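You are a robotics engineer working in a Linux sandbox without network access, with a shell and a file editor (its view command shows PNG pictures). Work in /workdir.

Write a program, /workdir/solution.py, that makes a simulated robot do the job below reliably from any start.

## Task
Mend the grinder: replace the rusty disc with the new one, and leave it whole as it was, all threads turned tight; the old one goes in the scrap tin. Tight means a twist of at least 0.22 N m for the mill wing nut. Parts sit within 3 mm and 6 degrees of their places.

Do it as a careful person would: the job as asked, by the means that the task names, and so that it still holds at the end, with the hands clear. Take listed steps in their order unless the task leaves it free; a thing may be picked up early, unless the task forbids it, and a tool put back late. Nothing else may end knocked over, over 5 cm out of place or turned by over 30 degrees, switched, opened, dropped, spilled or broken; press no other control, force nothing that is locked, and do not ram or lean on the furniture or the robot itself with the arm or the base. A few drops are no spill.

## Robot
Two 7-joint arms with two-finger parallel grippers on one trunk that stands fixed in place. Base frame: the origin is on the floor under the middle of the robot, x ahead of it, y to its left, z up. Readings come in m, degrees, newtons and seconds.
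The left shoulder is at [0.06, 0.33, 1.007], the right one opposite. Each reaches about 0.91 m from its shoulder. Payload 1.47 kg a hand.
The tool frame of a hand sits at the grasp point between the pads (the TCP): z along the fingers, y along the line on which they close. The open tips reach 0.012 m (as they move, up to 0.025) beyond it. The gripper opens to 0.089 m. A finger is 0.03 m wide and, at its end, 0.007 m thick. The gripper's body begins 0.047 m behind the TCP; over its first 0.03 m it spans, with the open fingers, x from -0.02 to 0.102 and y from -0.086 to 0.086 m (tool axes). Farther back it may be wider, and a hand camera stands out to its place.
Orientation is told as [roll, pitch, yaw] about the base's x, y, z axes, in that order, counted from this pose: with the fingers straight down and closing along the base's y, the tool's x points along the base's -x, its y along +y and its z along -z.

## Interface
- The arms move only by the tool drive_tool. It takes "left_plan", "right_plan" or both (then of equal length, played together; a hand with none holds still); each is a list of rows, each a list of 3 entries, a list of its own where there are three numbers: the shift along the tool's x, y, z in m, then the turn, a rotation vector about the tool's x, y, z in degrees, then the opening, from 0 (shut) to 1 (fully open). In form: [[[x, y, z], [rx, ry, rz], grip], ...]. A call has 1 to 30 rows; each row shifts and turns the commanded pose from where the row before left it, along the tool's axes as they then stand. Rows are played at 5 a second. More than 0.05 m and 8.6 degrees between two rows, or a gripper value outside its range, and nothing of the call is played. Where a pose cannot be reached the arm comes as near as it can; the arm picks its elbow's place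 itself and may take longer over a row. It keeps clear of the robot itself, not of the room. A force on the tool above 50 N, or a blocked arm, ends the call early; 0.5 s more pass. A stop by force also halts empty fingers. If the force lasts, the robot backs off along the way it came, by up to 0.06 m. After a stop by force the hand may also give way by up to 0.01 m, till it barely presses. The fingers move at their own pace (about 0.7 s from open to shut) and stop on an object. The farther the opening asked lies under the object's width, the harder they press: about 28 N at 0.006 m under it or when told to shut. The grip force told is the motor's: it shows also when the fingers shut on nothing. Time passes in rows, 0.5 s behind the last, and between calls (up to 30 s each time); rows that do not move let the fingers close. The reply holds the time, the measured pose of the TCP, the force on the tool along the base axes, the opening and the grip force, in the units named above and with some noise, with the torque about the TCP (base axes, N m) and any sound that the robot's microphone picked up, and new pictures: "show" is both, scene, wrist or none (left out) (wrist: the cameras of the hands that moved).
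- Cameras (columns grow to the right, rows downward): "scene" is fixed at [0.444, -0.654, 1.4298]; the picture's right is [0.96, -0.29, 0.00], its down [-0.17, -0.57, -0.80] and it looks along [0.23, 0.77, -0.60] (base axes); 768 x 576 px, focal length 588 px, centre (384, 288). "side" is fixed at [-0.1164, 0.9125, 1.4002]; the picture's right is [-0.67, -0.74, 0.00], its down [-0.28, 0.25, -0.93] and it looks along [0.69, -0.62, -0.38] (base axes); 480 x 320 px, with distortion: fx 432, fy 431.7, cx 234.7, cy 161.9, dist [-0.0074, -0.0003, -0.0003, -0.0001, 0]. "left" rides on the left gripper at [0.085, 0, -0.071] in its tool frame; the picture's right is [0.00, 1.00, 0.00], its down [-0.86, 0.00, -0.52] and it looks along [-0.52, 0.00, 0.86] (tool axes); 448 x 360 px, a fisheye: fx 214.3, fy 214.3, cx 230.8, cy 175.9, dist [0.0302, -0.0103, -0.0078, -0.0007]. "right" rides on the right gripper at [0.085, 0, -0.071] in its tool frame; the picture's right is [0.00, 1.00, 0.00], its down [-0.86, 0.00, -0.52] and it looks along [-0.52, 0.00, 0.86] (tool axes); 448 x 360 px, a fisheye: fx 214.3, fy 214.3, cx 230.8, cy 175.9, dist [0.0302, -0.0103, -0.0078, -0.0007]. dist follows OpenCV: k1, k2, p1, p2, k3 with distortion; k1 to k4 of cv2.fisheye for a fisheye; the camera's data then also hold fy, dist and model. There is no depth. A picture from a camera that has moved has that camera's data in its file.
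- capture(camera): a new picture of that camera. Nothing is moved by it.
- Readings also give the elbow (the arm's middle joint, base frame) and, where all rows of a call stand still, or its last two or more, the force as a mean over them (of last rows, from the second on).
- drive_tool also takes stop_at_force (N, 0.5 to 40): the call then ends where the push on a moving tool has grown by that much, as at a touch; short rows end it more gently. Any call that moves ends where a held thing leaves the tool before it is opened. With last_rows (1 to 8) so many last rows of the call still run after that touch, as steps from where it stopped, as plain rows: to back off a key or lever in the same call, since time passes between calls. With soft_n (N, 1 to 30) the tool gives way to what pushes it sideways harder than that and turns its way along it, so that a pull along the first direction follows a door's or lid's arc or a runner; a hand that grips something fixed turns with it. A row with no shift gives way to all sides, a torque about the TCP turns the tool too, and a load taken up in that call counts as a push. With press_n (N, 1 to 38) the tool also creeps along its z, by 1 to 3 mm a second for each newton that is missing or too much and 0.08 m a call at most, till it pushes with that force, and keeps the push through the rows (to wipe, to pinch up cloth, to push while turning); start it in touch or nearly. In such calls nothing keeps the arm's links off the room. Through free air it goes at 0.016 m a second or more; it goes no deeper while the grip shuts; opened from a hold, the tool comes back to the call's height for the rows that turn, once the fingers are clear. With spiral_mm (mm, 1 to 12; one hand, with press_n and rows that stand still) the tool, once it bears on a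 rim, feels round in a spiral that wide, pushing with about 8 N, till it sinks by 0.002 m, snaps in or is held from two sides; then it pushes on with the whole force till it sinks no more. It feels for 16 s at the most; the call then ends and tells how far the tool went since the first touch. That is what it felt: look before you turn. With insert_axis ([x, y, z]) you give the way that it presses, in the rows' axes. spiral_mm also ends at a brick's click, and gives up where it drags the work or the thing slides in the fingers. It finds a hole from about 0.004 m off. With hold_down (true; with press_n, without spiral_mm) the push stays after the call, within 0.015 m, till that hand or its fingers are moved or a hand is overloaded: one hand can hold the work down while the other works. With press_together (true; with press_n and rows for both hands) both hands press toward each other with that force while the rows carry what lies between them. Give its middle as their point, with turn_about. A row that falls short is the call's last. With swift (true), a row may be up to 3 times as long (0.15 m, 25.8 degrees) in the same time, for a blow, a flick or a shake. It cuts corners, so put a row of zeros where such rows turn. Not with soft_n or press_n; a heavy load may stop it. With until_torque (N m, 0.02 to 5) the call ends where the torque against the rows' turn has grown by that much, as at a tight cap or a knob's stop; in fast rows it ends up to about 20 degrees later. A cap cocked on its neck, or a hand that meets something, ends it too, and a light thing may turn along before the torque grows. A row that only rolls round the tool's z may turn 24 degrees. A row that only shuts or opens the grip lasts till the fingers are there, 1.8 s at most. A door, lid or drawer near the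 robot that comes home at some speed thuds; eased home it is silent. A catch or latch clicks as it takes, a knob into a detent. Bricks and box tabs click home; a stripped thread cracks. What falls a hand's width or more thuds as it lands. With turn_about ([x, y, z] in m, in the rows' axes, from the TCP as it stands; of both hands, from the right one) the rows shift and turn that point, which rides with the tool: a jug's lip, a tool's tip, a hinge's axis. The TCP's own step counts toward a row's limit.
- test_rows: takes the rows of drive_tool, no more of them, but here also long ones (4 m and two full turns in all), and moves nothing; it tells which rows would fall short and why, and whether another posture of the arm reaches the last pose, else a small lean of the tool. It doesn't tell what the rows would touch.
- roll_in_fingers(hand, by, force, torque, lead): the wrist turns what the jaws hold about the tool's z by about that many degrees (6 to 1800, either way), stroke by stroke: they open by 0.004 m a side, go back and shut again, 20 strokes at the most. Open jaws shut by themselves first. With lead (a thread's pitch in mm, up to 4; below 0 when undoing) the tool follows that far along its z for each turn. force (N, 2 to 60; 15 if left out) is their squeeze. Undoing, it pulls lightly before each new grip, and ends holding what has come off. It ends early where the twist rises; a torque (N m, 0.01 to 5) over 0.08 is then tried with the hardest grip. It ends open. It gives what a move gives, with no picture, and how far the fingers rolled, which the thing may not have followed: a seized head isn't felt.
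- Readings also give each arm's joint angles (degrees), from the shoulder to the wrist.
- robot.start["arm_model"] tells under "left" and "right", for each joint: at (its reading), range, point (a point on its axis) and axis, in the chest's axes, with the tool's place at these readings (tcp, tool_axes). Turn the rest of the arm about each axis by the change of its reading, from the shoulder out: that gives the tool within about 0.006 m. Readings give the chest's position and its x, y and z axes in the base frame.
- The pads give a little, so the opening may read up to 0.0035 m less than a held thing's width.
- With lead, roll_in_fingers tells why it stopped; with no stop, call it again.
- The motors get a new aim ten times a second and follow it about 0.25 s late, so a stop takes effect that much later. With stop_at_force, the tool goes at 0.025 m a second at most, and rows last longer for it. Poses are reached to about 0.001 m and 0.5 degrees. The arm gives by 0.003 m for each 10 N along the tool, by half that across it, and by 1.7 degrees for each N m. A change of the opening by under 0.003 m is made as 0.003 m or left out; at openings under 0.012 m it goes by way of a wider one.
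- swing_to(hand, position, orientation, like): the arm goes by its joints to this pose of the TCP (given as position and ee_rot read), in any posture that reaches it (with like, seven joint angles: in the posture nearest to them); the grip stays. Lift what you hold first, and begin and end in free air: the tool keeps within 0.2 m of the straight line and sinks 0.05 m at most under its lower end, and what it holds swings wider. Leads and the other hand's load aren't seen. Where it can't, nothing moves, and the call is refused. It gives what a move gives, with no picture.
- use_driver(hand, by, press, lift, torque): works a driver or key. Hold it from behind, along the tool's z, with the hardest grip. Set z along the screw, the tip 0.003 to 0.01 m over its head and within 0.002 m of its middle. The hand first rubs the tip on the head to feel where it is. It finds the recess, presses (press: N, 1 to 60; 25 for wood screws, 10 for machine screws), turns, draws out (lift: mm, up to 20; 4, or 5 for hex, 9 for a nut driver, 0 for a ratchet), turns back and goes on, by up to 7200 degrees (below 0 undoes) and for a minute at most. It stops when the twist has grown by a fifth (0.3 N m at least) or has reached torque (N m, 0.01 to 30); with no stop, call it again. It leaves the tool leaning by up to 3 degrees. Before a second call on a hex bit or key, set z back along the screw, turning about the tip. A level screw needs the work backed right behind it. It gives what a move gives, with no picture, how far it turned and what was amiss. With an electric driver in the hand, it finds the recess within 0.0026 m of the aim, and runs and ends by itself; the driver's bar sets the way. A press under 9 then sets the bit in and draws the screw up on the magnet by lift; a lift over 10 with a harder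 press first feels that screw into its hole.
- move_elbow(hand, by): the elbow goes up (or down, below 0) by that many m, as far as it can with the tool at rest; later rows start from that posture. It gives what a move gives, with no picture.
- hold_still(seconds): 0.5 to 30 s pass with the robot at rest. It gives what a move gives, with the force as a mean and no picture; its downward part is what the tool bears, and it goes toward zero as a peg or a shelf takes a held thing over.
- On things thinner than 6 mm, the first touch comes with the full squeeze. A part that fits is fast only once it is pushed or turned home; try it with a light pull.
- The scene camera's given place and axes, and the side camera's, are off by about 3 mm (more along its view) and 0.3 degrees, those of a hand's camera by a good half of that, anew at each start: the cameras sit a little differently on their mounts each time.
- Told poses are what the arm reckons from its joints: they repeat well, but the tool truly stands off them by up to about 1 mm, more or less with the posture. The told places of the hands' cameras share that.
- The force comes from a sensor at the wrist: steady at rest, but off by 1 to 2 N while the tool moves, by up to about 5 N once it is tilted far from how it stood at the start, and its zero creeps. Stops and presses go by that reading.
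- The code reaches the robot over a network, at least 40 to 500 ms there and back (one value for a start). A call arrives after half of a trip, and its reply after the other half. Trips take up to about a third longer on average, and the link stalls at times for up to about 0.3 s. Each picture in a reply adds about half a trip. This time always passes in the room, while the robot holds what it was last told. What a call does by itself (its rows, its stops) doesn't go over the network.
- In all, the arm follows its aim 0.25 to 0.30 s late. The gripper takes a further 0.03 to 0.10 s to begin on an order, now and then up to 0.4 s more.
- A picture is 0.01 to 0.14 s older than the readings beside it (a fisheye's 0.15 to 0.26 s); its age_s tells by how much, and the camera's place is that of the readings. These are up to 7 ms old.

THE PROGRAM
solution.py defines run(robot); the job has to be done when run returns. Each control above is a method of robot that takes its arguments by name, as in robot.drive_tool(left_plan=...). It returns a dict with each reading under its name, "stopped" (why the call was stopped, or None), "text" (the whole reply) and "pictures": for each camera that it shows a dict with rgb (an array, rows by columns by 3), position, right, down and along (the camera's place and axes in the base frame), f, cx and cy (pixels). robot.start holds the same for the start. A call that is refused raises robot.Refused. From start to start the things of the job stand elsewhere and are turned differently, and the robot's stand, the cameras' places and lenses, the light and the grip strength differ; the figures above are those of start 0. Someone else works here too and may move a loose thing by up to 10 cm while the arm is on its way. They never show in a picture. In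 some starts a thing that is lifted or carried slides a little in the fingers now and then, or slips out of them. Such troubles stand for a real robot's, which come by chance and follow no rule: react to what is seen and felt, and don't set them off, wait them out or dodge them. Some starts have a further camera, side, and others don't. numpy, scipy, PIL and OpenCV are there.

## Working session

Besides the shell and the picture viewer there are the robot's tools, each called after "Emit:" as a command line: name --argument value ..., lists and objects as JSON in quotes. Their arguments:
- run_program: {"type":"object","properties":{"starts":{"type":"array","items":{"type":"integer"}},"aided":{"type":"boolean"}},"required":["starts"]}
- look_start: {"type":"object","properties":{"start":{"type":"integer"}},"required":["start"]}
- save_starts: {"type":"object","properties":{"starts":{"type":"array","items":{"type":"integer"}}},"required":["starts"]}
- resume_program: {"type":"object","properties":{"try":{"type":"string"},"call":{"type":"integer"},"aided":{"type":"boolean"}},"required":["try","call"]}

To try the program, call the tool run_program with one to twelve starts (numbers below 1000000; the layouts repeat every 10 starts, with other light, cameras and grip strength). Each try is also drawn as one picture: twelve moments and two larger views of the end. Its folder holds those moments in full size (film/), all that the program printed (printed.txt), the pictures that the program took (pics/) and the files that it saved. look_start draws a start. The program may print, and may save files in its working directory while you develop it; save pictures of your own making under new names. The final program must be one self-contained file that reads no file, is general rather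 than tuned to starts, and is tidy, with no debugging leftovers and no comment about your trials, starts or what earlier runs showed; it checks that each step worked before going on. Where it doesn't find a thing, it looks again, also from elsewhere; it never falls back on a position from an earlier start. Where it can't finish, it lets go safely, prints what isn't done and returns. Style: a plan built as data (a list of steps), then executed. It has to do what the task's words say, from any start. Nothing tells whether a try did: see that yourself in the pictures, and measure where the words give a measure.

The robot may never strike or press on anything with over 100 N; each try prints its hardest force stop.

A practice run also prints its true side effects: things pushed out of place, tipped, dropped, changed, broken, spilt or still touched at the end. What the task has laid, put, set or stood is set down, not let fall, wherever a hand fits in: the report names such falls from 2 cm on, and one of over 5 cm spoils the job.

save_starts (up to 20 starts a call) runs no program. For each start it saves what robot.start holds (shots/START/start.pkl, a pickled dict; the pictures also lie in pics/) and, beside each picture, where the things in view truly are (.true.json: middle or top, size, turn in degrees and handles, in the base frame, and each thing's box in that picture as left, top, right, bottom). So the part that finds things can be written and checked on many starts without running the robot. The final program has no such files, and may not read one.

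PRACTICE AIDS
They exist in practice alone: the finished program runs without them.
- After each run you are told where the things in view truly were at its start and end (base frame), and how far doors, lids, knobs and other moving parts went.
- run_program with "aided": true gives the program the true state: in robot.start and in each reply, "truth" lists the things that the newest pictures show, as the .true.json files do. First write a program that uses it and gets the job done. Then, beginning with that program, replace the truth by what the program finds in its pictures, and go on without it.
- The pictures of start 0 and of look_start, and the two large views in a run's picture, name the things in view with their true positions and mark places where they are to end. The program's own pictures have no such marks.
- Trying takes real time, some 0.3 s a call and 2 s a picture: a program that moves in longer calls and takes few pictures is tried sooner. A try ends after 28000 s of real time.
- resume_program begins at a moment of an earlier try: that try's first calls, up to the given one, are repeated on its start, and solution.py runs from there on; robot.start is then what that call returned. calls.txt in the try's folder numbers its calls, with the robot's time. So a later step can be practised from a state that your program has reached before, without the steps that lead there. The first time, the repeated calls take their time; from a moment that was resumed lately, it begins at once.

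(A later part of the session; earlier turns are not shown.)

```bash
cd /workdir/dev; sed -n 1,380p src/e.py
```

```text
# ---------------------------------------------------------------- the job

SPARE_OPENING = 0.018


class Grip:
    """A way to take a part: the tool's yaws, counted from the part's; the TCP's height over its base; its width."""

    def __init__(self, yaws, z, width):
        self.yaws, self.z, self.width = np.array(yaws), z, width
        self.hand = hand_shape(width + SPARE_OPENING, with_camera=True)


NUT_GRIPS = [Grip((0, 180), 0.027, 0.0168), Grip((90, 270), 0.028, 0.037)]           # by its hub; by its wing tips
YOKE_GRIPS = [Grip((0, 180), 0.026, 0.024), Grip(range(0, 360, 15), 0.035, 0.0215)]  # by its bar; by its boss
CUP_GRIPS = [Grip(range(0, 360, 15), 0.027, 0.026)]
DISC_GRIPS = [Grip(range(30, 360, 60), 0.037, 0.028)]
BY_HUB = NUT_GRIPS[0]


@dataclass(eq=False)
class Part:
    name: str
    shape: Shape
    material: str
    seat: Pose       # its place in the grinder
    entry: float     # how far above its seat it first meets the shaft or the studs
    symmetry: float  # the turn after which it looks the same
    grips: list      # the first is the best
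    mounted: bool = True
    rise: float = 0.0  # how high it stands over its seat, when mounted
    pose: Pose = None  # where it was last seen, when not
    spot: Pose = None  # a place on the board that is kept free for it
    lost: bool = False


@dataclass
class Grasp:
    stance: np.ndarray
    grip: Grip
    yaw: float   # the tool's, counted from the part's
    room: float  # round the hand


def make_parts():
    def seat(z, x=0):
        return Pose((x * MM, 0, z * MM))

    parts = [
        Part("first wing nut", NUT, "steel", seat(126, -STUD_X), 0.016, 180, NUT_GRIPS),
        Part("second wing nut", NUT, "steel", seat(126, STUD_X), 0.016, 180, NUT_GRIPS),
        Part("yoke", YOKE, "red", seat(118), 0.024, 180, YOKE_GRIPS),
        Part("thrust cup", CUP, "brass", seat(100), 0.006, 15, CUP_GRIPS),
        Part("rusty disc", DISC, "rust", seat(79), 0.027, 60, DISC_GRIPS),
        Part("new disc", DISC, "steel", seat(79), 0.027, 60, DISC_GRIPS, mounted=False),
    ]
    return {part.name: part for part in parts}


LOOKOUTS = [stance((0.56, y, 1.03), 170, (25, 0)) for y in (0.16, 0.38, -0.02)]
GOOD_FIT = 0.55      # share of edge points met, from which a thing counts as seen
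SAFE_HEIGHT = 0.195  # of the TCP over the board: a held part clears the grinder
LOW_HEIGHT = 0.085   # the same, for everything else on the board
HOVER = 0.032        # over a grasp, for a close look
PAST_WINGS = 0.05    # the opening at which the jaws turn round a wing nut
MAX_LEAN = 15
MIN_ROOM, AMPLE_ROOM = 2 * MM, 20 * MM
SEATED = 3 * MM
PITCH = 1.25 * MM
THREAD = 8 * MM      # how far a nut runs from its first thread to its seat
SNUG, TIGHT = 0.14, 0.34  # N m; the latter has a margin over the 0.22 asked for
BOARD_THICKNESS = 0.01
TIN_SIZE, TIN_FLOOR, TIN_RIM = np.array([0.15, 0.13]), 0.004, 0.022


class Job:
    def __init__(self, robot):
        self.arms = self.left, self.right = Arm(robot, "left"), Arm(robot, "right")
        self.parts = make_parts()
        self.grinder = self.home = self.board = self.tin = None

    # ------------------------------------------------------------ what is where

    @property
    def level(self):
        return self.grinder.p[2]

    def place_of(self, part):
        return (self.grinder * part.seat).moved(part.rise * UP) if part.mounted else part.pose

    def assembly(self):
        return [(BODY, Pose())] + [(p.shape, p.seat.moved(p.rise * UP)) for p in self.parts.values() if p.mounted]

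    def solids(self, but=None, view=None):
        """Everything known as [(shape, pose)], apart from one thing; a held part only for a view of it."""
        loads = [arm.load for arm in self.arms]
        solids = [] if but is BODY else [(BODY, self.grinder)]
        solids += [(p.shape, self.place_of(p)) for p in self.parts.values()
                   if p is not but and p not in loads and not p.lost and self.place_of(p)]
        if view:
            solids += [(arm.load.shape, arm.tool * arm.held) for arm in self.arms if arm.load and arm.load is not but]
        return solids

    def obstacles(self, but):
        """Points on everything but this part."""
        solids = self.solids(but) + [(TIN, self.tin)] * (self.tin is not None)
        return np.vstack([pose.put(shape.points) for shape, pose in solids])

    def on_board(self, p):
        """How far inside the board's edge a point is."""
        return cv2.pointPolygonTest(self.board, (float(p[0]), float(p[1])), True)

    def in_tin(self, p, margin=0.0):
        return self.tin is not None and np.all(np.abs(self.tin.inverse().put(p)[:2]) < TIN_SIZE / 2 - margin)

    def floors(self, p):
        """The levels at which a thing may lie here."""
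        if self.in_tin(p):
            return [self.level + TIN_FLOOR]
        return [self.level] + [self.level - BOARD_THICKNESS] * (self.on_board(p) < 0.01)

    def other(self, arm):
        return self.right if arm is self.left else self.left

    # ------------------------------------------------------------ seeing

    def spot_grinder(self, view):
        """Find the whole grinder by its red yoke; how large it looks tells how far it is."""
        eye = view.camera.p
        for patch, length, _ in view.patches("red", eye[2] - 0.25, bridge=25)[:3]:
            tops = [eye + (patch.p - eye) * shown / length for shown in np.arange(0.11, 0.172, 0.004)]
            poses = [Pose(top - 0.124 * UP, yaw=patch.yaw + angle) for top in tops for angle in (-2, 2, 178, 182)]
            pose = view.match(BODY, poses, grid(0.016, 0.0025))
            pose, share = fit([view], self.assembly(), pose, ANY_HEIGHT, reaches=(5, 4, 3, 2, 2))
            if share > GOOD_FIT:
                self.grinder = pose
                return True
        return False

    def sight_grinder(self, view, radius=0.006):
        others = self.solids(BODY, view)
        pose = view.match(BODY, turned(self.grinder, np.arange(-radius, radius * 1.01, 0.006) * 500),
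                          grid(radius, max(0.0015, radius / 40)), others)
        pose, share = fit_one(view, BODY, pose, LEVEL, [(s, pose * at) for s, at in self.assembly()[1:]] + others)
        seen = share > GOOD_FIT and view.in_sight(pose.put(BODY.points), []).mean() > 0.3
        if seen:
            self.grinder = pose
        return seen

    def sight_mounted(self, view, part):
        """Look for a part on its shaft or studs; notes how high it stands, and how a nut's wings are turned."""
        others, seat = self.solids(part, view), self.grinder * part.seat
        poses = turned(seat, range(0, 180, 6)) if part.shape is NUT else [seat]
        pose = view.match(part.shape, poses, np.outer(np.arange(-MM, part.entry + 2 * MM, MM), UP), others)
        pose, share = fit_one(view, part.shape, pose, (0.3, 0.3, 3, 0, 0, 0 if part.shape is CUP else 5), others)
        if share < (GOOD_FIT if part.mounted else 0.7):
            return False
        if part.shape is NUT:
            part.seat = Pose(part.seat.p, yaw=pose.yaw - self.grinder.yaw)
        rise = pose.p[2] - seat.p[2]
        part.mounted, part.lost, part.rise = True, False, rise if rise > SEATED else 0.0
        return True

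    def sight_loose(self, view, part):
        """Look for a part that stands loose, first where it was, then wherever its tint shows."""
        others = self.solids(part, view)
        size = np.ptp(part.shape.points, axis=0)
        thin, bridge = {DISC: (6, 3), YOKE: (3, 25), CUP: (3, 3), NUT: (2, 5)}[part.shape]
        patches = view.patches(part.material, self.level + size[2] / 2, others, thin, bridge)
        seeds = [seed for seed, length, _ in patches if 0.35 < length / size[0] < 1.6 and self.on_board(seed.p) > -0.15]
        if part.pose:
            seeds = [part.pose] + sorted(seeds[:8], key=lambda seed: norm(seed.p - part.pose.p))
        angles = {CUP: [0], YOKE: range(-6, 7, 3)}.get(part.shape, np.arange(0, part.symmetry, 6))
        for seed in seeds[:7]:
            fits = []
            for z in self.floors(seed.p):
                pose = view.match(part.shape, turned(Pose((*seed.p[:2], z), yaw=seed.yaw), angles),
                                  grid(0.015, 0.0015), others)
                pose, share = fit_one(view, part.shape, pose, LEVEL if view.mount.any() else NEAR_LEVEL, others)
                fits.append((Pose((*pose.p[:2], z), pose.R), share))
            pose, share = max(fits, key=lambda found: found[1])
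            if share > GOOD_FIT and view.in_sight(pose.put(part.shape.points), others).mean() > 0.6:
                part.pose, part.mounted, part.lost = pose, False, False
                return True
        return False

    def sight_part(self, view, part):
        """Look for a part where it is thought to be; a lost one may be on the grinder or off it."""
        if (part.lost or not part.mounted) and self.sight_loose(view, part):
            return True
        return (part.lost or part.mounted) and self.sight_grinder(view) and self.sight_mounted(view, part)

    def sight_tin(self, view):
        others = self.solids(view=view)
        for patch, length, _ in view.patches("blue", self.level + TIN_RIM, bridge=15)[:2]:
            seeds = turned(Pose((*patch.p[:2], self.level), yaw=patch.yaw), (-4, 0, 4, 86, 90, 94))
            pose = view.match(TIN, seeds + [self.tin] * (self.tin is not None), grid(0.04, 0.003), others)
            pose, share = fit_one(view, TIN, pose, NEAR_LEVEL, others)
            if length > 0.08 and share > 0.8 and view.in_sight(pose.put(TIN.points), others).mean() > 0.35:
                self.tin = Pose((*pose.p[:2], self.level), pose.R)
                return True
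        return False

    def sight_held(self, arm, view):
        """Measure how the part lies in the jaws.

        On a small part a slide down the fingers looks like a shift across them; if large, it is taken for a slide.
        """
        shape, axes, before = arm.load.shape, view.tool.R, view.tool * arm.held
        poses = turned(before, {NUT: range(-24, 25, 6), YOKE: (-3, 0, 3)}.get(shape, [0]))
        turns = {CUP: (0.3, 0, 0), NUT: (0.3, 1, 8), YOKE: (0.3, 1, 2), DISC: (0.3, 1, 0.3)}[shape]

        def measure(across, down):
            shifts = np.meshgrid(across * np.linspace(-1, 1, 9), np.linspace(-4, 4, 11), down * np.linspace(0, 2, 5))
            pose = view.match(shape, poses, np.stack(shifts, -1).reshape(-1, 3) * MM @ axes.T)
            return fit_one(view, shape, pose, (across, 1.5, down, *turns), axes=axes)

        small = shape in (CUP, NUT)
        pose, share = measure(3, 0.1 if small else 3)
        if small and (share < 0.7 or abs((pose.p - before.p) @ axes[:, 0]) > 1.8 * MM):
            slid, slid_share = measure(0.3, 3)
            if slid_share > share - 0.05:
                pose, share = slid, slid_share
        if share > GOOD_FIT:
            arm.held = view.tool.inverse() * pose
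        return share > GOOD_FIT

    def search(self, arm, name, sight, last_place=None):
        """Look from one place after another till sight(view) finds the thing."""
        spots = [s * (1, arm.side, 1, arm.side, 1, 1) for s in LOOKOUTS]
        if last_place:
            over = np.r_[last_place.p[:2], self.level + SAFE_HEIGHT]
            spots = [arm.drawn_in(stance(over, arm.easy_yaw(over) + d)) for d in (0, 100, -100)] + spots
        for spot in spots:
            self.travel(arm, spot)
            if sight(arm.look()):
                return
        raise Setback(f"the {name} is nowhere to be seen")

    def find_grinder(self):
        """Look for the grinder afresh. Where someone else has put it, that is its place from now on."""
        before = self.grinder
        self.search(self.left, "grinder", lambda view: self.sight_grinder(view, 0.11), before)
        if self.home is not None and norm(self.grinder.p - before.p) > 0.02:
            self.home = self.home + self.grinder.p - before.p

    def find_part(self, part):
        place = self.place_of(part)
        if part.mounted:
            self.find_grinder()
        part.pose, part.mounted, part.lost = place, False, True
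        arm = self.left if place.p[1] > -0.05 else self.right
        self.search(arm, part.name, lambda view: self.sight_part(view, part), place)

    # ------------------------------------------------------------ moving about

    def rest(self, arm):
        home = stance((0.38, 0.38 * arm.side, 1.06), np.clip(arm.aim[3], *(150 * np.array([-1, 1]) + 180 * arm.side)))
        if norm(arm.aim[:3] - home[:3]) > 0.02:
            self.travel(arm, home)

    def travel(self, arm, goal):
        """Go up, across and down, no higher than what stands on the way calls for."""
        if goal[0] > 0.45:
            self.rest(self.other(arm))
        start = arm.aim
        if self.grinder is None or (norm(goal[:2] - start[:2]) < 0.01 and norm(goal[3:] - start[3:]) < 10):
            return arm.go(goal)
        near = norm(along(start[:2], goal[:2], 0.01) - self.grinder.p[:2]).min() < 0.23
        z = self.level + (SAFE_HEIGHT if near else LOW_HEIGHT)
        arm.go(*(arm.drawn_in(raised(s, z - s[2])) if s[2] < z else s for s in (start, goal)), goal)

    def clearance(self, hand, s, points):
        """The room round the hand on its way down to this stance, and from whatever stands beyond the board."""
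        tool = pose_of(s)
        corners = np.maximum(tool.put(np.vstack(hand.hulls[-3:]))[:, :2], (self.grinder.p[0], -np.inf))
        near = np.vstack([points[norm(points[:, :2] - s[:2]) < 0.16], s[:3] - UP])
        lowered = np.vstack([near - drop * UP for drop in (0, 0.03, 0.06, 0.09, 0.12)])
        return min(hand.gap(tool.inverse().put(lowered)), 0.07 + min(map(self.on_board, corners)), AMPLE_ROOM)

    def grasp_for(self, arm, part, planned=None):
        """The best grasp of a part: with room round the hand, little lean, an easy wrist and little change of plan."""
        pose, points = self.place_of(part), self.obstacles(part)
        easy, options = arm.easy_yaw(pose.p), []
        for grip in part.grips[:1] if part.mounted else part.grips:
            p, yaws = pose.p + grip.z * UP, easy + wrap(pose.yaw + grip.yaws - easy)
            for yaw in yaws[np.abs(yaws - easy) < 160]:
                forward = turn([0, 0, yaw])[:2, 0]
                outward = forward * np.sign(forward @ arm.outward(p))
                least = norm(arm.leaned(stance(p, yaw), outward)[4:])
                for lean in [least] + [k for k in range(-28, 29, 7) if not part.mounted]:
                    s = stance(p + corner_dip(lean) * UP, yaw, lean * outward)
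                    effort = abs(lean) + abs(yaw - easy) / 60 + 20 * part.grips.index(grip)
                    effort += norm(s[3:] - planned.stance[3:]) / 3 if planned else 0
                    if lean == least or arm.spare_reach(s) > 0:
                        options.append((effort, Grasp(s, grip, yaw - pose.yaw, AMPLE_ROOM)))
        best, least_cost = None, np.inf
        for effort, grasp in sorted(options, key=lambda option: option[0]):
            if effort < least_cost:
                if not part.mounted:
                    grasp.room = self.clearance(grasp.grip.hand, grasp.stance, points)
                cost = effort + (AMPLE_ROOM - grasp.room) / MM + 100 * (grasp.room < MIN_ROOM)
                if cost < least_cost:
                    best, least_cost = grasp, cost
        return best

    def free_spot(self, arm, part, wish):
        """A pose on bare board for a part, as near to the wish as there is room, and the tool's yaw there."""
        kept = [p.spot.put(p.shape.points) for p in self.parts.values() if p.spot and p is not part]
        seats = [(self.grinder * p.seat).put(p.shape.points) for p in self.parts.values()]
        points = np.vstack([self.obstacles(part), *seats, *kept])
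        nearest, grip = cKDTree(points[:, :2]), part.grips[0]
        hold = arm.held.inverse() if arm.load is part else pose_of(stance(grip.z * UP, grip.yaws[0]))
        places = [p for p in self.grinder.p + grid(0.6, 0.01) if self.on_board(p) > 0.025 and not self.in_tin(p)
                  and arm.spare_reach(stance(p + LOW_HEIGHT * UP, 0)) > 0]
        for gap, edge, room in ((0.015 if part.shape is DISC else 0.036, 0.008, 0.015), (0.012, -0.01, 0.015),
                                (0.006, -0.025, 0.006)):
            for p in sorted(places, key=lambda p: norm(p[:2] - wish[:2])):
                for yaw in arm.easy_yaw(p) + np.array([0, 30, -30, 60, -60, 90, -90]):
                    pose = Pose(p, yaw=yaw - stance_of(hold, 0)[3])
                    outline = pose.put(part.shape.points)[:, :2]
                    if nearest.query(outline)[0].min() > gap and min(map(self.on_board, outline)) > edge:
                        s = stance_of(pose * hold, yaw)
                        if arm.spare_reach(s) > 0 and self.clearance(grip.hand, s, points) > room:
                            return pose, yaw
        raise Setback(f"there is no free place for the {part.name}")

    def carrying_to(self, arm, pose, near_yaw):
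        """The stance that brings the held part to this pose, or to one that looks the same."""
        options = [stance_of(alike * arm.held.inverse(), near_yaw)
                   for alike in turned(pose, np.arange(0, 360, arm.load.symmetry))]
        return min(options, key=lambda s: abs(s[3] - near_yaw))

    # ------------------------------------------------------------ taking and leaving parts

    def reach_for(self, arm, part):
        """Look at the part from close by, then put the open jaws round it."""
        planned = self.grasp_for(arm, part)
        for _ in range(5):
            if planned.room < MIN_ROOM:
                raise Setback(f"there is no room for the hand round the {part.name}")
            arm.opening = planned.grip.width + SPARE_OPENING
            self.travel(arm, arm.drawn_in(raised(planned.stance, HOVER)))
            seen = self.sight_part(arm.look(), part)
            if not seen:
                self.find_part(part)
            grasp = self.grasp_for(arm, part, planned)
            change = grasp.stance - planned.stance
            if (seen and grasp.room >= MIN_ROOM and grasp.grip is planned.grip
                    and norm(change[:2]) < 0.008 and norm(change[3:]) < 25):
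                break
            planned = grasp
        else:
            raise Setback(f"the {part.name} doesn't keep its place")
        arm.go(raised(grasp.stance, 0.025))
        if arm.feel(grasp.stance, 4) and arm.now[2] > grasp.stance[2] + 2.5 * MM:
            raise Setback(f"the fingers met something beside the {part.name}")
        return grasp

    def take_hold(self, arm, part, grasp):
        if arm.opening:
            arm.jaws(0)
        if abs(arm.width - grasp.grip.width) > 0.003:
            raise Setback(f"the fingers missed the {part.name}")
        part.pose = self.place_of(part)
        held = arm.tool.inverse() * Pose(part.pose.p, yaw=arm.now[3] - grasp.yaw)
        arm.load, arm.held = part, Pose(held.p * (1, 0, 1), held.R)

    def lift(self, arm, height):
        part, mounted = arm.load, arm.load.mounted
        part.mounted = False
        if arm.feel(raised(arm.aim, height), 10):
            part.mounted = mounted
            self.let_go(arm)
            raise Setback(f"the {part.name} doesn't come free")

    def pick(self, arm, part):
        if arm.load is not part:
            self.take_hold(arm, part, self.reach_for(arm, part))
            self.lift(arm, 0.005 + (part.entry - part.rise if part.mounted else 0))
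```

```bash
cd /workdir/dev; sed -n 380,740p src/e.py
```

```text
            self.lift(arm, 0.005 + (part.entry - part.rise if part.mounted else 0))

    def let_go(self, arm):
        """Open the jaws and draw the hand back over the part."""
        if arm.load:
            arm.load.pose, arm.load = arm.tool * arm.held, None
        if not arm.opening:
            arm.jaws(arm.width + SPARE_OPENING)
        arm.go(arm.drawn_in(raised(arm.aim, HOVER)))

    def set_down(self, arm, wish):
        part = arm.load
        pose, yaw = self.free_spot(arm, part, wish)
        part.spot = None
        self.travel(arm, raised(self.carrying_to(arm, pose, yaw), 0.025))
        self.sight_held(arm, arm.look())
        goal = self.carrying_to(arm, pose, arm.aim[3])
        arm.go(raised(goal, 0.012))
        if not arm.feel(raised(goal, -0.008), 2.5) or arm.now[2] > goal[2] + 0.007:
            raise Setback(f"the {part.name} didn't meet the board")
        self.let_go(arm)
        if not self.sight_loose(arm.look(), part):
            self.find_part(part)

    def bring_to(self, arm, part):
        """If the part lies too far for this arm, have the other one put it nearer."""
        other = self.other(arm)
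        if arm.load is not part and (other.load is part or norm(self.grasp_for(arm, part).stance[4:]) > MAX_LEAN):
            self.pick(other, part)
            self.set_down(other, arm.shoulder)

    def insert(self, part, depth):
        """Put a part on its shaft or studs, till it rests this high over its seat."""
        arm, home = self.left, depth + min(part.entry - depth - 0.003, 0.006)
        if not arm.load:
            self.draw_near()
        self.bring_to(arm, part)
        self.pick(arm, part)

        def over_seat(height):
            near_yaw = 180 if part.symmetry == 180 else self.grinder.yaw % 360 - 90
            return self.carrying_to(arm, (self.grinder * Pose(part.seat.p)).moved(height * UP), near_yaw)

        def rise():
            return (arm.tool * arm.held).p[2] - self.level - part.seat.p[2]

        for _ in range(3):
            if arm.spare_reach(over_seat(part.entry + 0.004)) < -0.005:
                self.set_down(arm, self.parking)
                raise Setback(f"the {part.name} couldn't be brought over its seat")
            self.travel(arm, arm.drawn_in(over_seat(part.entry + 0.012)))
            part.pose = arm.tool * arm.held
            view = arm.look()
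            if not self.sight_held(arm, view):
                self.set_down(arm, self.parking)
                raise Setback(f"the {part.name} lay askew in the fingers")
            if not self.sight_grinder(view):
                self.find_grinder()
                continue
            arm.go(over_seat(part.entry + 0.004))
            arm.feel(over_seat(depth - 0.004), 3.5)
            if rise() > home:
                arm.play([arm.aim] * 3, press_n=6, spiral_mm=3)
            if rise() < home:
                part.mounted, part.rise = True, depth
                return self.let_go(arm)
            arm.feel(raised(arm.aim, part.entry + 0.005 - rise()), 10)
        raise Setback(f"the {part.name} doesn't go on")

    def confirm_seated(self, part):
        if not self.sight_part(self.left.look(), part):
            self.find_part(part)
        if not part.mounted or part.rise:
            raise Setback(f"the {part.name} doesn't sit in its place")

    def slide_grinder(self, shift):
        """Take the whole grinder by its yoke, or else by its disc, and slide it over the board."""
        arm = self.left
        handles = [part for part in self.parts.values() if part.mounted and part.shape in (YOKE, DISC)]
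        if not handles:
            raise Setback("the grinder has nothing on it to pull it by")
        start = self.reach_for(arm, handles[0]).stance
        arm.jaws(0)
        arm.feel(arm.drawn_in(start + np.r_[shift + 0.002 * unit(shift), 0, 0, 0, 0]), 25)
        self.grinder = self.grinder.moved(np.r_[arm.now[:2] - start[:2], 0])
        self.let_go(arm)
        if not self.sight_grinder(arm.look()):
            self.find_grinder()

    def stroke(self, axis, yaw, angle, **options):
        """Turn a wing nut from this yaw on, following its thread. axis is the TCP's place, and is kept true."""
        arm = self.left
        start = stance(axis, yaw)
        if abs(arm.aim[3] - yaw) > 5:
            arm.jaws(PAST_WINGS)
            arm.go(start)
        if arm.opening:
            arm.jaws(0)
        if abs(arm.width - BY_HUB.width) > 0.004:
            raise Setback("the fingers lost the wing nut")
        stopped = arm.play(arm.line(raised(start, PITCH * angle / 360, angle), angle=22.5), **options)
        axis += np.r_[0.1 * MM * np.clip(arm.force[:2], -5, 5), PITCH * (arm.now[3] - yaw) / 360]
        return stopped

    def tighten(self, axis):
        """Turn a snug nut on by small steps, feeling the twist at rest after each. Tells whether it came tight."""
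        arm = self.left
        yaw = arm.aim[3] + 180 * (arm.aim[3] - arm.yaw_range[0] < 85)
        for _ in range(25):
            self.stroke(axis, yaw, -3)
            yaw = arm.aim[3]
            if arm.twist > TIGHT and np.median([arm.twist, arm.twist_at_rest(), arm.twist_at_rest()]) > TIGHT:
                return True
        return False

    # ------------------------------------------------------------ the steps

    def survey(self):
        def sight(view):
            if self.spot_grinder(view):
                self.board = board_outline(view, self.grinder, self.solids())
            if self.board is not None:
                self.sight_loose(view, disc)
                self.sight_tin(view)
            return self.board is not None

        disc = self.parts["new disc"]
        self.search(self.left, "grinder", sight)
        if not disc.pose:
            self.search(self.left, disc.name, lambda view: self.sight_loose(view, disc))
        if not self.tin:
            self.search(self.right, "scrap tin", self.sight_tin)

    def measure(self):
        """Three views from all round tell how the camera sits on the hand; a touch on the knob tells the height."""
        arm, views = self.left, []
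        over = self.grinder.p + (SAFE_HEIGHT + 0.005) * UP
        for yaw in arm.easy_yaw(over) + np.array([-100, 0, 100]):
            self.travel(arm, arm.drawn_in(stance(over, yaw)))
            views.append(arm.look())
        if not all(self.sight_grinder(view, 0.012) for view in (views[0], views[2], views[1])):
            self.search(arm, "grinder", self.spot_grinder)
            raise Setback("the grinder isn't where it was seen")
        self.grinder, share = fit(views, self.assembly(), self.grinder, ANY_HEIGHT, reaches=(8, 6, 4, 3, 2, 2),
                                  mount_play=MOUNT_PLAY)
        if share < GOOD_FIT:
            raise Setback("the views of the grinder don't agree")
        touch = arm.leaned(stance(self.grinder.p + (KNOB_TOP * MM + tip_length(0)) * UP, arm.aim[3]))
        arm.opening = 0
        arm.go(raised(touch, 0.02), raised(touch, 0.012))
        if not arm.feel(raised(touch, -0.009), 2, step=0.0015):
            raise Setback("the fingers didn't meet the grinder's knob")
        error = arm.now[2] - touch[2]
        arm.mount[2] -= error / MM
        self.grinder = self.grinder.moved(error * UP)
        self.home = self.grinder.p
        arm.go(raised(touch, 0.015))

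    def draw_near(self):
        """Slide the grinder toward the arm as far as it takes to work on both nuts from straight above."""
        for _ in range(3):
            studs = self.grinder.put([(x * MM, 0, SAFE_HEIGHT + 0.005) for x in (-STUD_X, STUD_X)])
            spare, far = min((self.left.spare_reach(stance(p, 0)), tuple(p)) for p in studs)
            if spare > -0.003:
                return
            self.slide_grinder((spare - 0.005) * self.left.outward(np.array(far)))
        raise Setback("the grinder stays out of reach")

    @property
    def parking(self):
        return self.grinder.p + (-0.05, 0.2, 0)

    def keep_spots(self):
        """Share out the bare board, the large parts first."""
        if self.arm_for_tin() is self.right:
            disc = self.parts["rusty disc"]
            disc.spot = self.free_spot(self.left, disc, self.right.shoulder)[0]
        yoke = self.parts["yoke"]
        yoke.spot = self.free_spot(self.left, yoke, self.parking)[0]

    def unscrew(self, name):
        arm, nut = self.left, self.parts[name]
        if nut.mounted:
            self.draw_near()
            grasp = self.reach_for(arm, nut)
            axis, yaw = grasp.stance[:3].copy(), grasp.stance[3]
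            for _ in range(24):
                low, high = arm.yaw_range
                yaw -= 180 * (yaw - 180 > low)
                self.stroke(axis, yaw, min(180, high - yaw))
                yaw, nut.rise = arm.now[3], axis[2] - self.level - nut.seat.p[2] - BY_HUB.z
                if nut.rise > 0.8 * THREAD and not arm.feel(raised(arm.aim, 0.004), 2, step=0.001):
                    break
            else:
                raise Setback(f"the {name} doesn't come off its thread")
            self.take_hold(arm, nut, grasp)
            arm.held = Pose((0, 0, BY_HUB.z), arm.held.R)
            self.lift(arm, 0.009)
        self.take_off(name)

    def take_off(self, name):
        self.pick(self.left, self.parts[name])
        self.set_down(self.left, self.parking)

    def take_off_old_disc(self):
        arm, disc = self.left, self.parts["rusty disc"]
        if disc.mounted:
            self.pick(arm, disc)
        if self.arm_for_tin() is arm:
            self.scrap()
        else:
            self.pick(arm, disc)
            self.set_down(arm, self.right.shoulder)

    def put_on(self, name):
        part = self.parts[name]
        if not part.mounted or part.rise:
            self.insert(part, 0)
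        self.confirm_seated(part)

    def screw_on(self, name):
        arm, nut = self.left, self.parts[name]
        if not nut.mounted or nut.rise > THREAD + 3 * MM:
            self.insert(nut, THREAD)
        grasp = self.reach_for(arm, nut)
        if not nut.mounted:
            raise Setback(f"the {name} fell off its stud")
        axis, yaw = grasp.stance[:3].copy(), grasp.stance[3]
        for _ in range(22):
            low, high = arm.yaw_range
            yaw += 180 * (yaw + 180 < high)
            axis[2] = max(axis[2], self.level + nut.seat.p[2] + BY_HUB.z)
            if self.stroke(axis, yaw, -min(180, yaw - low), until_torque=SNUG) and self.tighten(axis):
                break
            yaw = arm.now[3]
        else:
            raise Setback(f"the {name} doesn't come tight")
        self.let_go(arm)
        self.confirm_seated(nut)

    def put_back(self):
        for _ in range(3):
            shift = (self.home - self.grinder.p)[:2]
            if norm(shift) < 0.015:
                return
            self.slide_grinder(shift)
        raise Setback("the grinder doesn't go back to its place")

    def over_tin(self, arm):
        p = self.tin.p + (TIN_FLOOR + DISC_GRIPS[0].z) * UP
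        return arm.leaned(stance(p - np.r_[0.005 * arm.outward(p), 0], arm.easy_yaw(p)))

    def arm_for_tin(self):
        left, right = (norm(self.over_tin(arm)[4:]) for arm in self.arms)
        return self.left if left <= max(10, right) else self.right

    def scrap(self):
        disc = self.parts["rusty disc"]
        if not (self.left.load or self.right.load) and self.in_tin(disc.pose.p, 0.04):
            return
        arm = self.arm_for_tin()
        self.bring_to(arm, disc)
        self.pick(arm, disc)
        for _ in range(4):
            planned = self.over_tin(arm)
            self.travel(arm, arm.drawn_in(raised(planned, 0.06)))
            view = arm.look()
            if not self.sight_tin(view):
                self.search(arm, "scrap tin", self.sight_tin, self.tin)
            elif norm(self.over_tin(arm)[:2] - planned[:2]) < 0.015:
                break
        else:
            raise Setback("the scrap tin doesn't keep its place")
        self.sight_held(arm, view)
        goal = self.over_tin(arm)
        goal[:2] += self.tin.p[:2] - 0.005 * arm.outward(goal) - (pose_of(goal) * arm.held).p[:2]
        goal[2] += self.level + TIN_FLOOR - (pose_of(goal) * arm.held).put(DISC.points)[:, 2].min()
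        arm.go(arm.drawn_in(raised(goal, 0.03)))
        if not arm.feel(raised(goal, -0.008), 2.5) or arm.now[2] > goal[2] + 0.008:
            raise Setback("the rusty disc didn't meet the tin's floor")
        self.let_go(arm)
        view = arm.look()
        self.sight_tin(view)
        if not self.sight_loose(view, disc):
            self.find_part(disc)
        if not self.in_tin(disc.pose.p, 0.04):
            raise Setback("the rusty disc doesn't lie in the tin")

    def stand_clear(self):
        for arm in self.arms:
            self.rest(arm)

    # ------------------------------------------------------------ after a setback

    def recover(self):
        """Empty jaws open and draw back, and a lost part is looked for; a part that is held stays held."""
        for arm in self.arms:
            if self.grinder and arm.aim[0] > 0.45 and not arm.load:
                self.let_go(arm)
        for part in self.parts.values():
            if part.lost:
                self.find_part(part)

    def give_up(self):
        """Set down what is held and take the hands clear, as far as that goes."""
        for arm in self.arms:
            with suppress(Setback, arm.robot.Refused):
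                if arm.load:
                    self.set_down(arm, arm.aim)
                elif arm.aim[0] > 0.45:
                    self.let_go(arm)
            with suppress(Setback, arm.robot.Refused):
                self.rest(arm)


PLAN = [
    ("find the grinder, the new disc and the scrap tin", Job.survey),
    ("measure the grinder", Job.measure),
    ("bring the grinder within reach", Job.draw_near),
    ("choose places for the parts", Job.keep_spots),
    ("take off the first wing nut", Job.unscrew, "first wing nut"),
    ("take off the second wing nut", Job.unscrew, "second wing nut"),
    ("take off the yoke", Job.take_off, "yoke"),
    ("take off the thrust cup", Job.take_off, "thrust cup"),
    ("take off the rusty disc", Job.take_off_old_disc),
    ("put on the new disc", Job.put_on, "new disc"),
    ("put on the thrust cup", Job.put_on, "thrust cup"),
    ("put on the yoke", Job.put_on, "yoke"),
    ("screw the first wing nut tight", Job.screw_on, "first wing nut"),
    ("screw the second wing nut tight", Job.screw_on, "second wing nut"),
    ("put the rusty disc in the scrap tin", Job.scrap),
    ("slide the grinder back to its place", Job.put_back),
    ("take the hands clear", Job.stand_clear),
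]
ATTEMPTS = 4


def run(robot):
    job = Job(robot)
    for index, (words, step, *arguments) in enumerate(PLAN):
        for attempt in range(ATTEMPTS):
            try:
                if attempt:
                    job.recover()
                step(job, *arguments)
                break
            except (Setback, robot.Refused) as setback:
                print(f"{words}: {setback}")
        else:
            job.give_up()
            print("Not done: " + "; ".join(entry[0] for entry in PLAN[index:]))
            return
    print("The grinder is mended and the rusty disc lies in the scrap tin.")
```

```bash
cd /workdir/dev; cat hooks.py res.py x_drop.py x_e1.py ed.py f.sh lg.sh dv2.py; ls /workdir /workdir/*/ | head -120
```

```text
# ---- dev hooks
import pickle as _pk, sys as _sys, time as _tm, traceback as _tb
np.set_printoptions(suppress=True, linewidth=250, precision=2)
_LOG = open('log.txt', 'w'); _V = []; _S = dict(n=0, t=0, job=None, truth=None)
def _log(*a): print(*a, file=_LOG, flush=True)
def _f(v, k=1, d=1): return '[' + ' '.join(f'{x*k:.{d}f}' for x in np.ravel(v)) + ']'
def _P(p): return 'None' if p is None else f'{_f(p.p,1000)} y{p.yaw:.1f} t{p.tilt:.1f}'
def _who(k=2):
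    f = _sys._getframe(k); o = []
    while f and len(o) < 3:
        if not f.f_code.co_name.startswith(('_', '<')): o.append(f.f_code.co_name)
        f = f.f_back
    return '<'.join(o)
class _Robot:
    def __init__(s, r): s.r = r; s.start = r.start; s.Refused = r.Refused
    def __getattr__(s, n):
        def _call(**k):
            _S['n'] += 1; r = getattr(s.r, n)(**k)
            if r.get('truth'): _S['truth'] = r['truth']
            if 't' in r: _S['t'] = r['t']
            if n == 'drive_tool':
                a = _S['job'].left if 'left_plan' in k else _S['job'].right; h = a.hand; aim = a.aim.copy(); a.read(r); e = a.now - aim
                snd = [l[:100] for l in r['text'].split('\n') if any(w in l for w in ('sound', 'heard', 'spiral', 'short'))]
                _log(f"{_S['n']} {r['t']:.0f}s {h[0]} {_who()} n{len(k[h+'_plan'])} {_f(a.now[:3],1000)} y{a.now[3]:.0f} e{_f(e[:3],1000)}{_f(e[3:])} F{_f(a.force)} T{a.twist:.2f} w{a.width*1000:.1f}", (r['stopped'] or '')[:150], *snd)
            return r
        return _call
_look = Arm.look
def _look2(s):
    v = _look(s); j = _S['job']; v.k = len(_V)
    _V.append(dict(picture={k: x for k, x in v.picture.items()}, told=(v.told.p, v.told.R), tool=(v.tool.p, v.tool.R), width=s.width, mount=s.mount.copy(), who=_who(), n=_S['n'], hand=s.hand, truth=_S['truth'], fits=[],
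                   state=_pk.loads(_pk.dumps(_state(j)))))
    _log(f"{_S['n']} LOOK {v.k} {_who()}")
    return v
Arm.look = _look2
_fit = fit
def fit(views, shapes, pose, *a, **k):
    p, sh = _fit(views, shapes, pose, *a, **k)
    name = {BODY: 'B', DISC: 'D', CUP: 'C', YOKE: 'Y', NUT: 'N', TIN: 'T'}.get(shapes[0][0], '?'); tt = ''
    key = dict(B='fixed grinding', D='disc', C='cup', Y='yoke', N='nut').get(name, '##'); h = dict(B=.0745, D=.0105, C=.008, Y=.017, N=.011).get(name, 0)
    c = [t for t in (_S['truth'] or []) if key in t['name'] and 'centre' in t]
    if c:
        q = p.put([0, 0, h]); t = min(c, key=lambda t: norm(q - t['centre'])); tt = f"ERR {_f(q - t['centre'],1000)} y{wrap(p.yaw - t['yaw'], dict(B=360, D=60, C=1e-3).get(name, 180)):.1f} t{t.get('tilt')}"
    _log(f"    fit {_who()} {name} {_P(p)} share {sh:.2f} moved {_f(p.p - pose.p,1000)}", tt)
    for v in views:
        if hasattr(v, 'k'): _V[v.k]['fits'].append((name, len(shapes), p.p, p.R, sh, _who()))
    return p, sh
def _wrapstep(k, words, f):
    def _step(job, *a):
        _log(f"=== {words} (t={_S['t']:.0f}, call {_S['n']})"); ok = False
        try: f(job, *a); ok = True
        except Exception as e:
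            _log('!!!', type(e).__name__, e); raise
        finally:
            _pk.dump(_V, open('views.pkl', 'wb'))
            _pk.dump(dict(_state(job), step=k + ok, ok=ok), open(f"state_{_S['n']}.pkl", 'wb'))
    return _step
def _enc(v): return ('Pose', v.p, v.R) if isinstance(v, Pose) else ('Part', v.name) if isinstance(v, Part) else v
def _dec(j, v): return (Pose(v[1], v[2]) if v[0] == 'Pose' else j.parts[v[1]]) if isinstance(v, tuple) and v and isinstance(v[0], str) else v
def _state(j):
    return dict(job={k: _enc(getattr(j, k)) for k in ('grinder', 'home', 'tin', 'board')},
                parts={n: {k: _enc(getattr(p, k)) for k in ('mounted', 'pose', 'seat', 'rise', 'lost', 'spot')} for n, p in j.parts.items()},
                arms={a.hand: {k: _enc(getattr(a, k)) for k in ('mount', 'aim', 'opening', 'load', 'held', 'tool_in_camera')} for a in j.arms})
def _restore(j, s):
    for o, d in [(j, s['job'])] + [(j.parts[n], d) for n, d in s['parts'].items()] + [(getattr(j, n), d) for n, d in s['arms'].items()]:
        for k, v in d.items(): setattr(o, k, _dec(j, v))
PLAN = [(w, _wrapstep(k, w, f), *a) for k, (w, f, *a) in enumerate(PLAN)]
_RESUME = None
_init = Job.__init__
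def _init2(s, robot):
    if _RESUME:
        robot.start = dict(robot.start); z = np.eye(3)
        robot.start['pictures'] = {h: dict(position=z[0], right=z[0], down=z[1], along=z[2]) for h in ('left', 'right')}
    _init(s, robot); _S['job'] = s
    if _RESUME:
        _restore(s, _RESUME)
        if not _RESUME['ok']:
            try: s.recover()
            except Setback as e: _log('!!! recover', e)
Job.__init__ = _init2
_recover = Job.recover
def _recover2(s):
    _log('--- recover')
    try: _recover(s)
    except Exception as e:
        _log('!!! recover', type(e).__name__, e); raise
    finally: _pk.dump(_V, open('views.pkl', 'wb'))
Job.recover = _recover2
_run = run
def run(robot):
    t0 = _tm.time()
    try: _run(_Robot(robot))
    except Exception: _log(_tb.format_exc()); raise
    finally: _pk.dump(_V, open('views.pkl', 'wb')); _log('mount', _S['job'].left.mount, 'real', round(_tm.time() - t0), 'sim', _S['t'])
import sys,pickle
run,call=sys.argv[1:3];raw=open(f'/workdir/runs/{run}/state_{call}.pkl','rb').read();s=pickle.loads(raw)
for kv in sys.argv[3:]: exec(kv)
open('/workdir/dev/x_res.py','w').write(f"\n_RESUME = _pk.loads({pickle.dumps(s)!r})\n_FULL = PLAN; PLAN = PLAN[_RESUME['step']:]\n");print(s['step'],s['ok'])

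# ---- drop test: open the fingers during the first carry of each part
_dropped = set(); _rng = None
_travel = Job.travel
def _travel2(s, arm, goal):
    global _rng
    if _rng is None: _rng = np.random.default_rng(int(abs(s.left.tool_in_camera.p[0] * 1e9 + s.left.aim[:3].sum() * 1e7)) % 2**31)
    part = arm.load
    if not part or part.name in _dropped or part.name not in _DROP: return _travel(s, arm, goal)
    _dropped.add(part.name); real = arm.robot; k = int(_rng.integers(0, 6)); w = min(1, (arm.width + .012) / FULL_OPENING)
    class _R:
        def drive_tool(_, **kw):
            rows = kw[arm.hand + '_plan']
            for r in rows[k:k + 3]: r[2] = w
            return real.drive_tool(**kw)
    arm.robot = _R()
    try: _travel(s, arm, goal)
    except Setback: pass
    finally: arm.robot = real
    if arm.load: arm.load, part.lost = None, True
    real.hold_still(seconds=1); real.capture(camera='scene'); T = _S['truth']
    key = part.name.replace('first ', '').replace('second ', '')
    _log('DROP', part.name, 'row', k, 'grinder', _P(s.grinder), [(t['centre'], t['yaw'], t.get('tilt')) for t in T if key in t['name']])
    _AFTER(s, arm, part, T, key)
Job.travel = _travel2
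_DROP = ['first wing nut', 'second wing nut', 'yoke', 'thrust cup', 'rusty disc']
_known = []
def _AFTER(s, arm, part, T, key):
    c = [np.array(t['centre']) for t in T if key in t['name'] and (t['centre'][2] < .86 or t.get('tilt') or 'nut' not in key) and all(norm(t['centre'] - q) > .004 for q in _known)]
    p = c[0] if c else part.pose.p
    if c: _known.append(p)
    arm.opening = .04; over = np.r_[p[:2], s.level + SAFE_HEIGHT]
    if p[2] > .6:
        for d in (0, 110, -110):
            _travel(s, arm, arm.drawn_in(stance(over, arm.easy_yaw(over) + d))); arm.look()
    if c and p[2] < .77:
        part.pose, part.lost = Pose((*p[:2], s.level)), False; part.spot = None
        raise _Skip()
    raise Setback('dropped')
class _Skip(Exception): pass
def _skipping(f):
    def _g(job, *a):
        try: f(job, *a)
        except _Skip: pass
    return _g
PLAN = [(w, _skipping(f), *a) for w, f, *a in PLAN[:9]]
ATTEMPTS = 2

def _tr(job, w=''):
    job.left.robot.capture(camera='scene'); a = job.left
    _log('   TRUTH', w, [(t['centre'][2], t['yaw']) for t in _S['truth'] if 'nut' in t['name'] and t['centre'][1] > .15], 'tool', round(a.now[2]*1e3, 1), round(a.now[3]), 'F', a.force[2], 'T', a.twist, 'w', a.width)
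def _exp(job):
    arm, nut = job.left, job.parts['first wing nut']
    def grip():
        job.reach_for(arm, nut); arm.jaws(0); arm.play([arm.aim] * 2); _tr(job, 'gripped')
    def pull(f):
        for k in range(8):
            if arm.force[2] < -f: break
            arm.play([raised(arm.aim, .0005)] * 3)
    def rot(a, step=5):
        arm.play(arm.line(raised(arm.aim, 0, a), angle=step) + [raised(arm.aim, 0, a)] * 2, until_torque=.2)
    def again():
        free = not arm.feel(raised(arm.aim, .005), 4, step=.001); _tr(job, f'free={free}')
        if free: arm.feel(raised(arm.aim, -.012), 3.5)
        job.let_go(arm)
    _log('E0 pull only'); grip()
    for f in (2, 4, 7): pull(f); _tr(job, f'pull {f}')
    again()
    _log('E1 ccw, no pull'); grip(); rot(14); _tr(job, 'ccw14'); rot(-14); again()
    _log('E2 cw25, ccw40 no pull'); grip(); rot(-25); _tr(job, 'cw'); rot(40); _tr(job, 'ccw'); again()
    _log('E3 cw90, ccw105 no pull'); grip(); rot(-90, 8); _tr(job, 'cw'); rot(105, 8); _tr(job, 'ccw'); again()
    _log('E4 cw10, pull 2.5, ccw25'); grip(); rot(-10); _tr(job, 'cw'); pull(2.5); _tr(job, 'pulled'); rot(25); _tr(job, 'ccw'); again()
    _log('E5 pull 2.5, ccw15'); grip(); pull(2.5); _tr(job, 'pulled'); rot(15); _tr(job, 'ccw'); again()
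PLAN = [('exp', _exp)]; ATTEMPTS = 1; Job.give_up = lambda s: None
def sub(path, old, new, n=1):
    s=open(path).read(); assert s.count(old)==n,(path,s.count(old),old[:60]); open(path,'w').write(s.replace(old,new))
def between(path,a,b,new):
    s=open(path).read();i=s.index(a);j=s.index(b,i);open(path,'w').write(s[:i]+new+s[j:])
a,b,c,d,e=[f'/workdir/dev/src/{x}.py' for x in 'abcde']
#!/bin/bash
sed 's/stopped in row \([0-9]*\) ([a-z]* hand):/STOP\1/; s/play<//; s/fit fit_one</fit /; s/the force on the tool changed.*/F/; s/the torque grew.*/T/; s/the commanded pose.*//' | cut -c1-${1:-135}
#!/bin/bash
# lg.sh RUN pattern before after
grep -B$3 -A$4 -m${5:-1} -e "$2" /workdir/runs/$1/log.txt | sed 's/play<//; s/fit fit_one</fit /; s/stopped in row \([0-9]*\) ([a-z]* hand):/STOP\1/; s/the force on the tool changed by as much.*/F/; s/the torque grew.*/T/; s/the commanded pose.*//' | cut -c1-${6:-185}
from sol import *
import pickle,sys
from cam import tile,gam
np.set_printoptions(suppress=True,linewidth=200,precision=2)
SH=dict(B=BODY,D=DISC,C=CUP,Y=YOKE,N=NUT,T=TIN)
_c={}
def recs(run):
    if run not in _c: _c[run]=pickle.load(open(f'/workdir/runs/{run}/views.pkl','rb'))
    return _c[run]
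def view_of(d): return View(d['picture'],Pose(*d['told']),Pose(*d['tool']),d['width'],d['mount'].copy())
def _dec(j, v): return (Pose(v[1], v[2]) if v[0] == 'Pose' else j.parts[v[1]]) if isinstance(v, tuple) and v and isinstance(v[0], str) else v
class R: Refused=Exception
_start=pickle.load(open('/workdir/shots/0/start.pkl','rb'))
def job_of(s,view=None,hand='left'):
    r=R();r.start=_start;j=Job(r)
    for o, d in [(j, s['job'])] + [(j.parts[n], d) for n, d in s['parts'].items()] + [(getattr(j, n), d) for n, d in s['arms'].items()]:
        for k, v in d.items(): setattr(o, k, _dec(j, v))
    for a in j.arms: a.tool=pose_of(a.aim);a.now=a.aim.copy()
    if view: getattr(j,hand).tool=view.tool
    return j
def scene(run,k):
    d=recs(run)[k];v=view_of(d);return d,v,job_of(d['state'],v,d['hand'])
def overlay(v,solids,sc=3,size=None,centre=None,others=(),dots=True):
    im=cv2.resize(gam(v.picture['rgb'],.75),None,fx=sc,fy=sc,interpolation=cv2.INTER_CUBIC)
    for k,(s,at) in enumerate(solids if dots else []):
        i,n=v.edges(s,at,[*solids[:k],*solids[k+1:],*others])
        if not len(i): continue
        px=v.project(at.put(s.edges[i,:3]));g,st=v.nearest_edge(px,n,2);ok=(norm(g-px)<1)&(st>5)
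        for q,o in zip(px,ok): cv2.circle(im,(int((q[0]+.5)*sc*4-2),int((q[1]+.5)*sc*4-2)),4,(0,255,0) if o else (255,0,255),-1,cv2.LINE_AA,2)
    if size:
        c=v.project(solids[0][1].put(solids[0][0].points)).mean(0) if centre is None else np.array(centre)
        im=cv2.getRectSubPix(im,(int(size[0]),int(size[1])),tuple(map(float,c*sc)))
    return im
def show(items,nc=3,sc=5,size=(400,400),fi=0,dots=True):
    ims=[]
    for run,k in items:
        d=recs(run)[k];v=view_of(d);f=d['fits'][fi]
        im=overlay(v,[(SH[f[0]],Pose(f[2],f[3]))],sc,size,dots=dots);cv2.putText(im,f'{run[-2:]}:{k} {f[4]:.2f}',(5,20),0,.6,(255,255,0),2);ims.append(im)
    tile(ims,nc)
/workdir:
__pycache__
dev
pics
runs
shots
solution.py
start0

/workdir/__pycache__/:
solution.cpython-313.pyc

/workdir/dev/:
build.sh
cam.py
dims.json
dv.py
dv2.py
e1.py
e2.py
e3.py
e4.py
e5.py
e6.py
e7.py
e8.py
ed.py
f.sh
hooks.py
last.sh
lg.sh
lib0.py
m.png
m2.png
mont.py
res.py
sheet.py
sheet0.png
sheet1.png
sol.py
src
src_v1
src_v2
t1.py
t2.py
t3.py
t4.py
t5.py
t6.py
t7.py
t8.py
tune.py
v1.py
v2.py
v3.py
v4.py
v5.py
v6.py
vis.py
x_drop.py
x_e1.py
x_res.py
z.png

/workdir/pics/:

/workdir/runs/:
002_start0
003_start0
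004_start0
005_start0
006_start0
007_start0
008_start0
009_start20
009_start21
009_start22
009_start23
009_start24
009_start25
009_start26
009_start27
009_start28
009_start29
010_start22
010_start23
011_start30
011_start33
011_start36
011_start39
012_start40
012_start41
012_start42
012_start43
012_start44
012_start45
012_start46
012_start47
012_start48
012_start49
013_start42
013_start44
013_start46
013_start47
013_start50
013_start51
013_start53
013_start55
013_start58
013_start59
013_start62
013_start64
014_start70
014_start71
014_start72
014_start73
014_start74
014_start75
014_start76
014_start77
```

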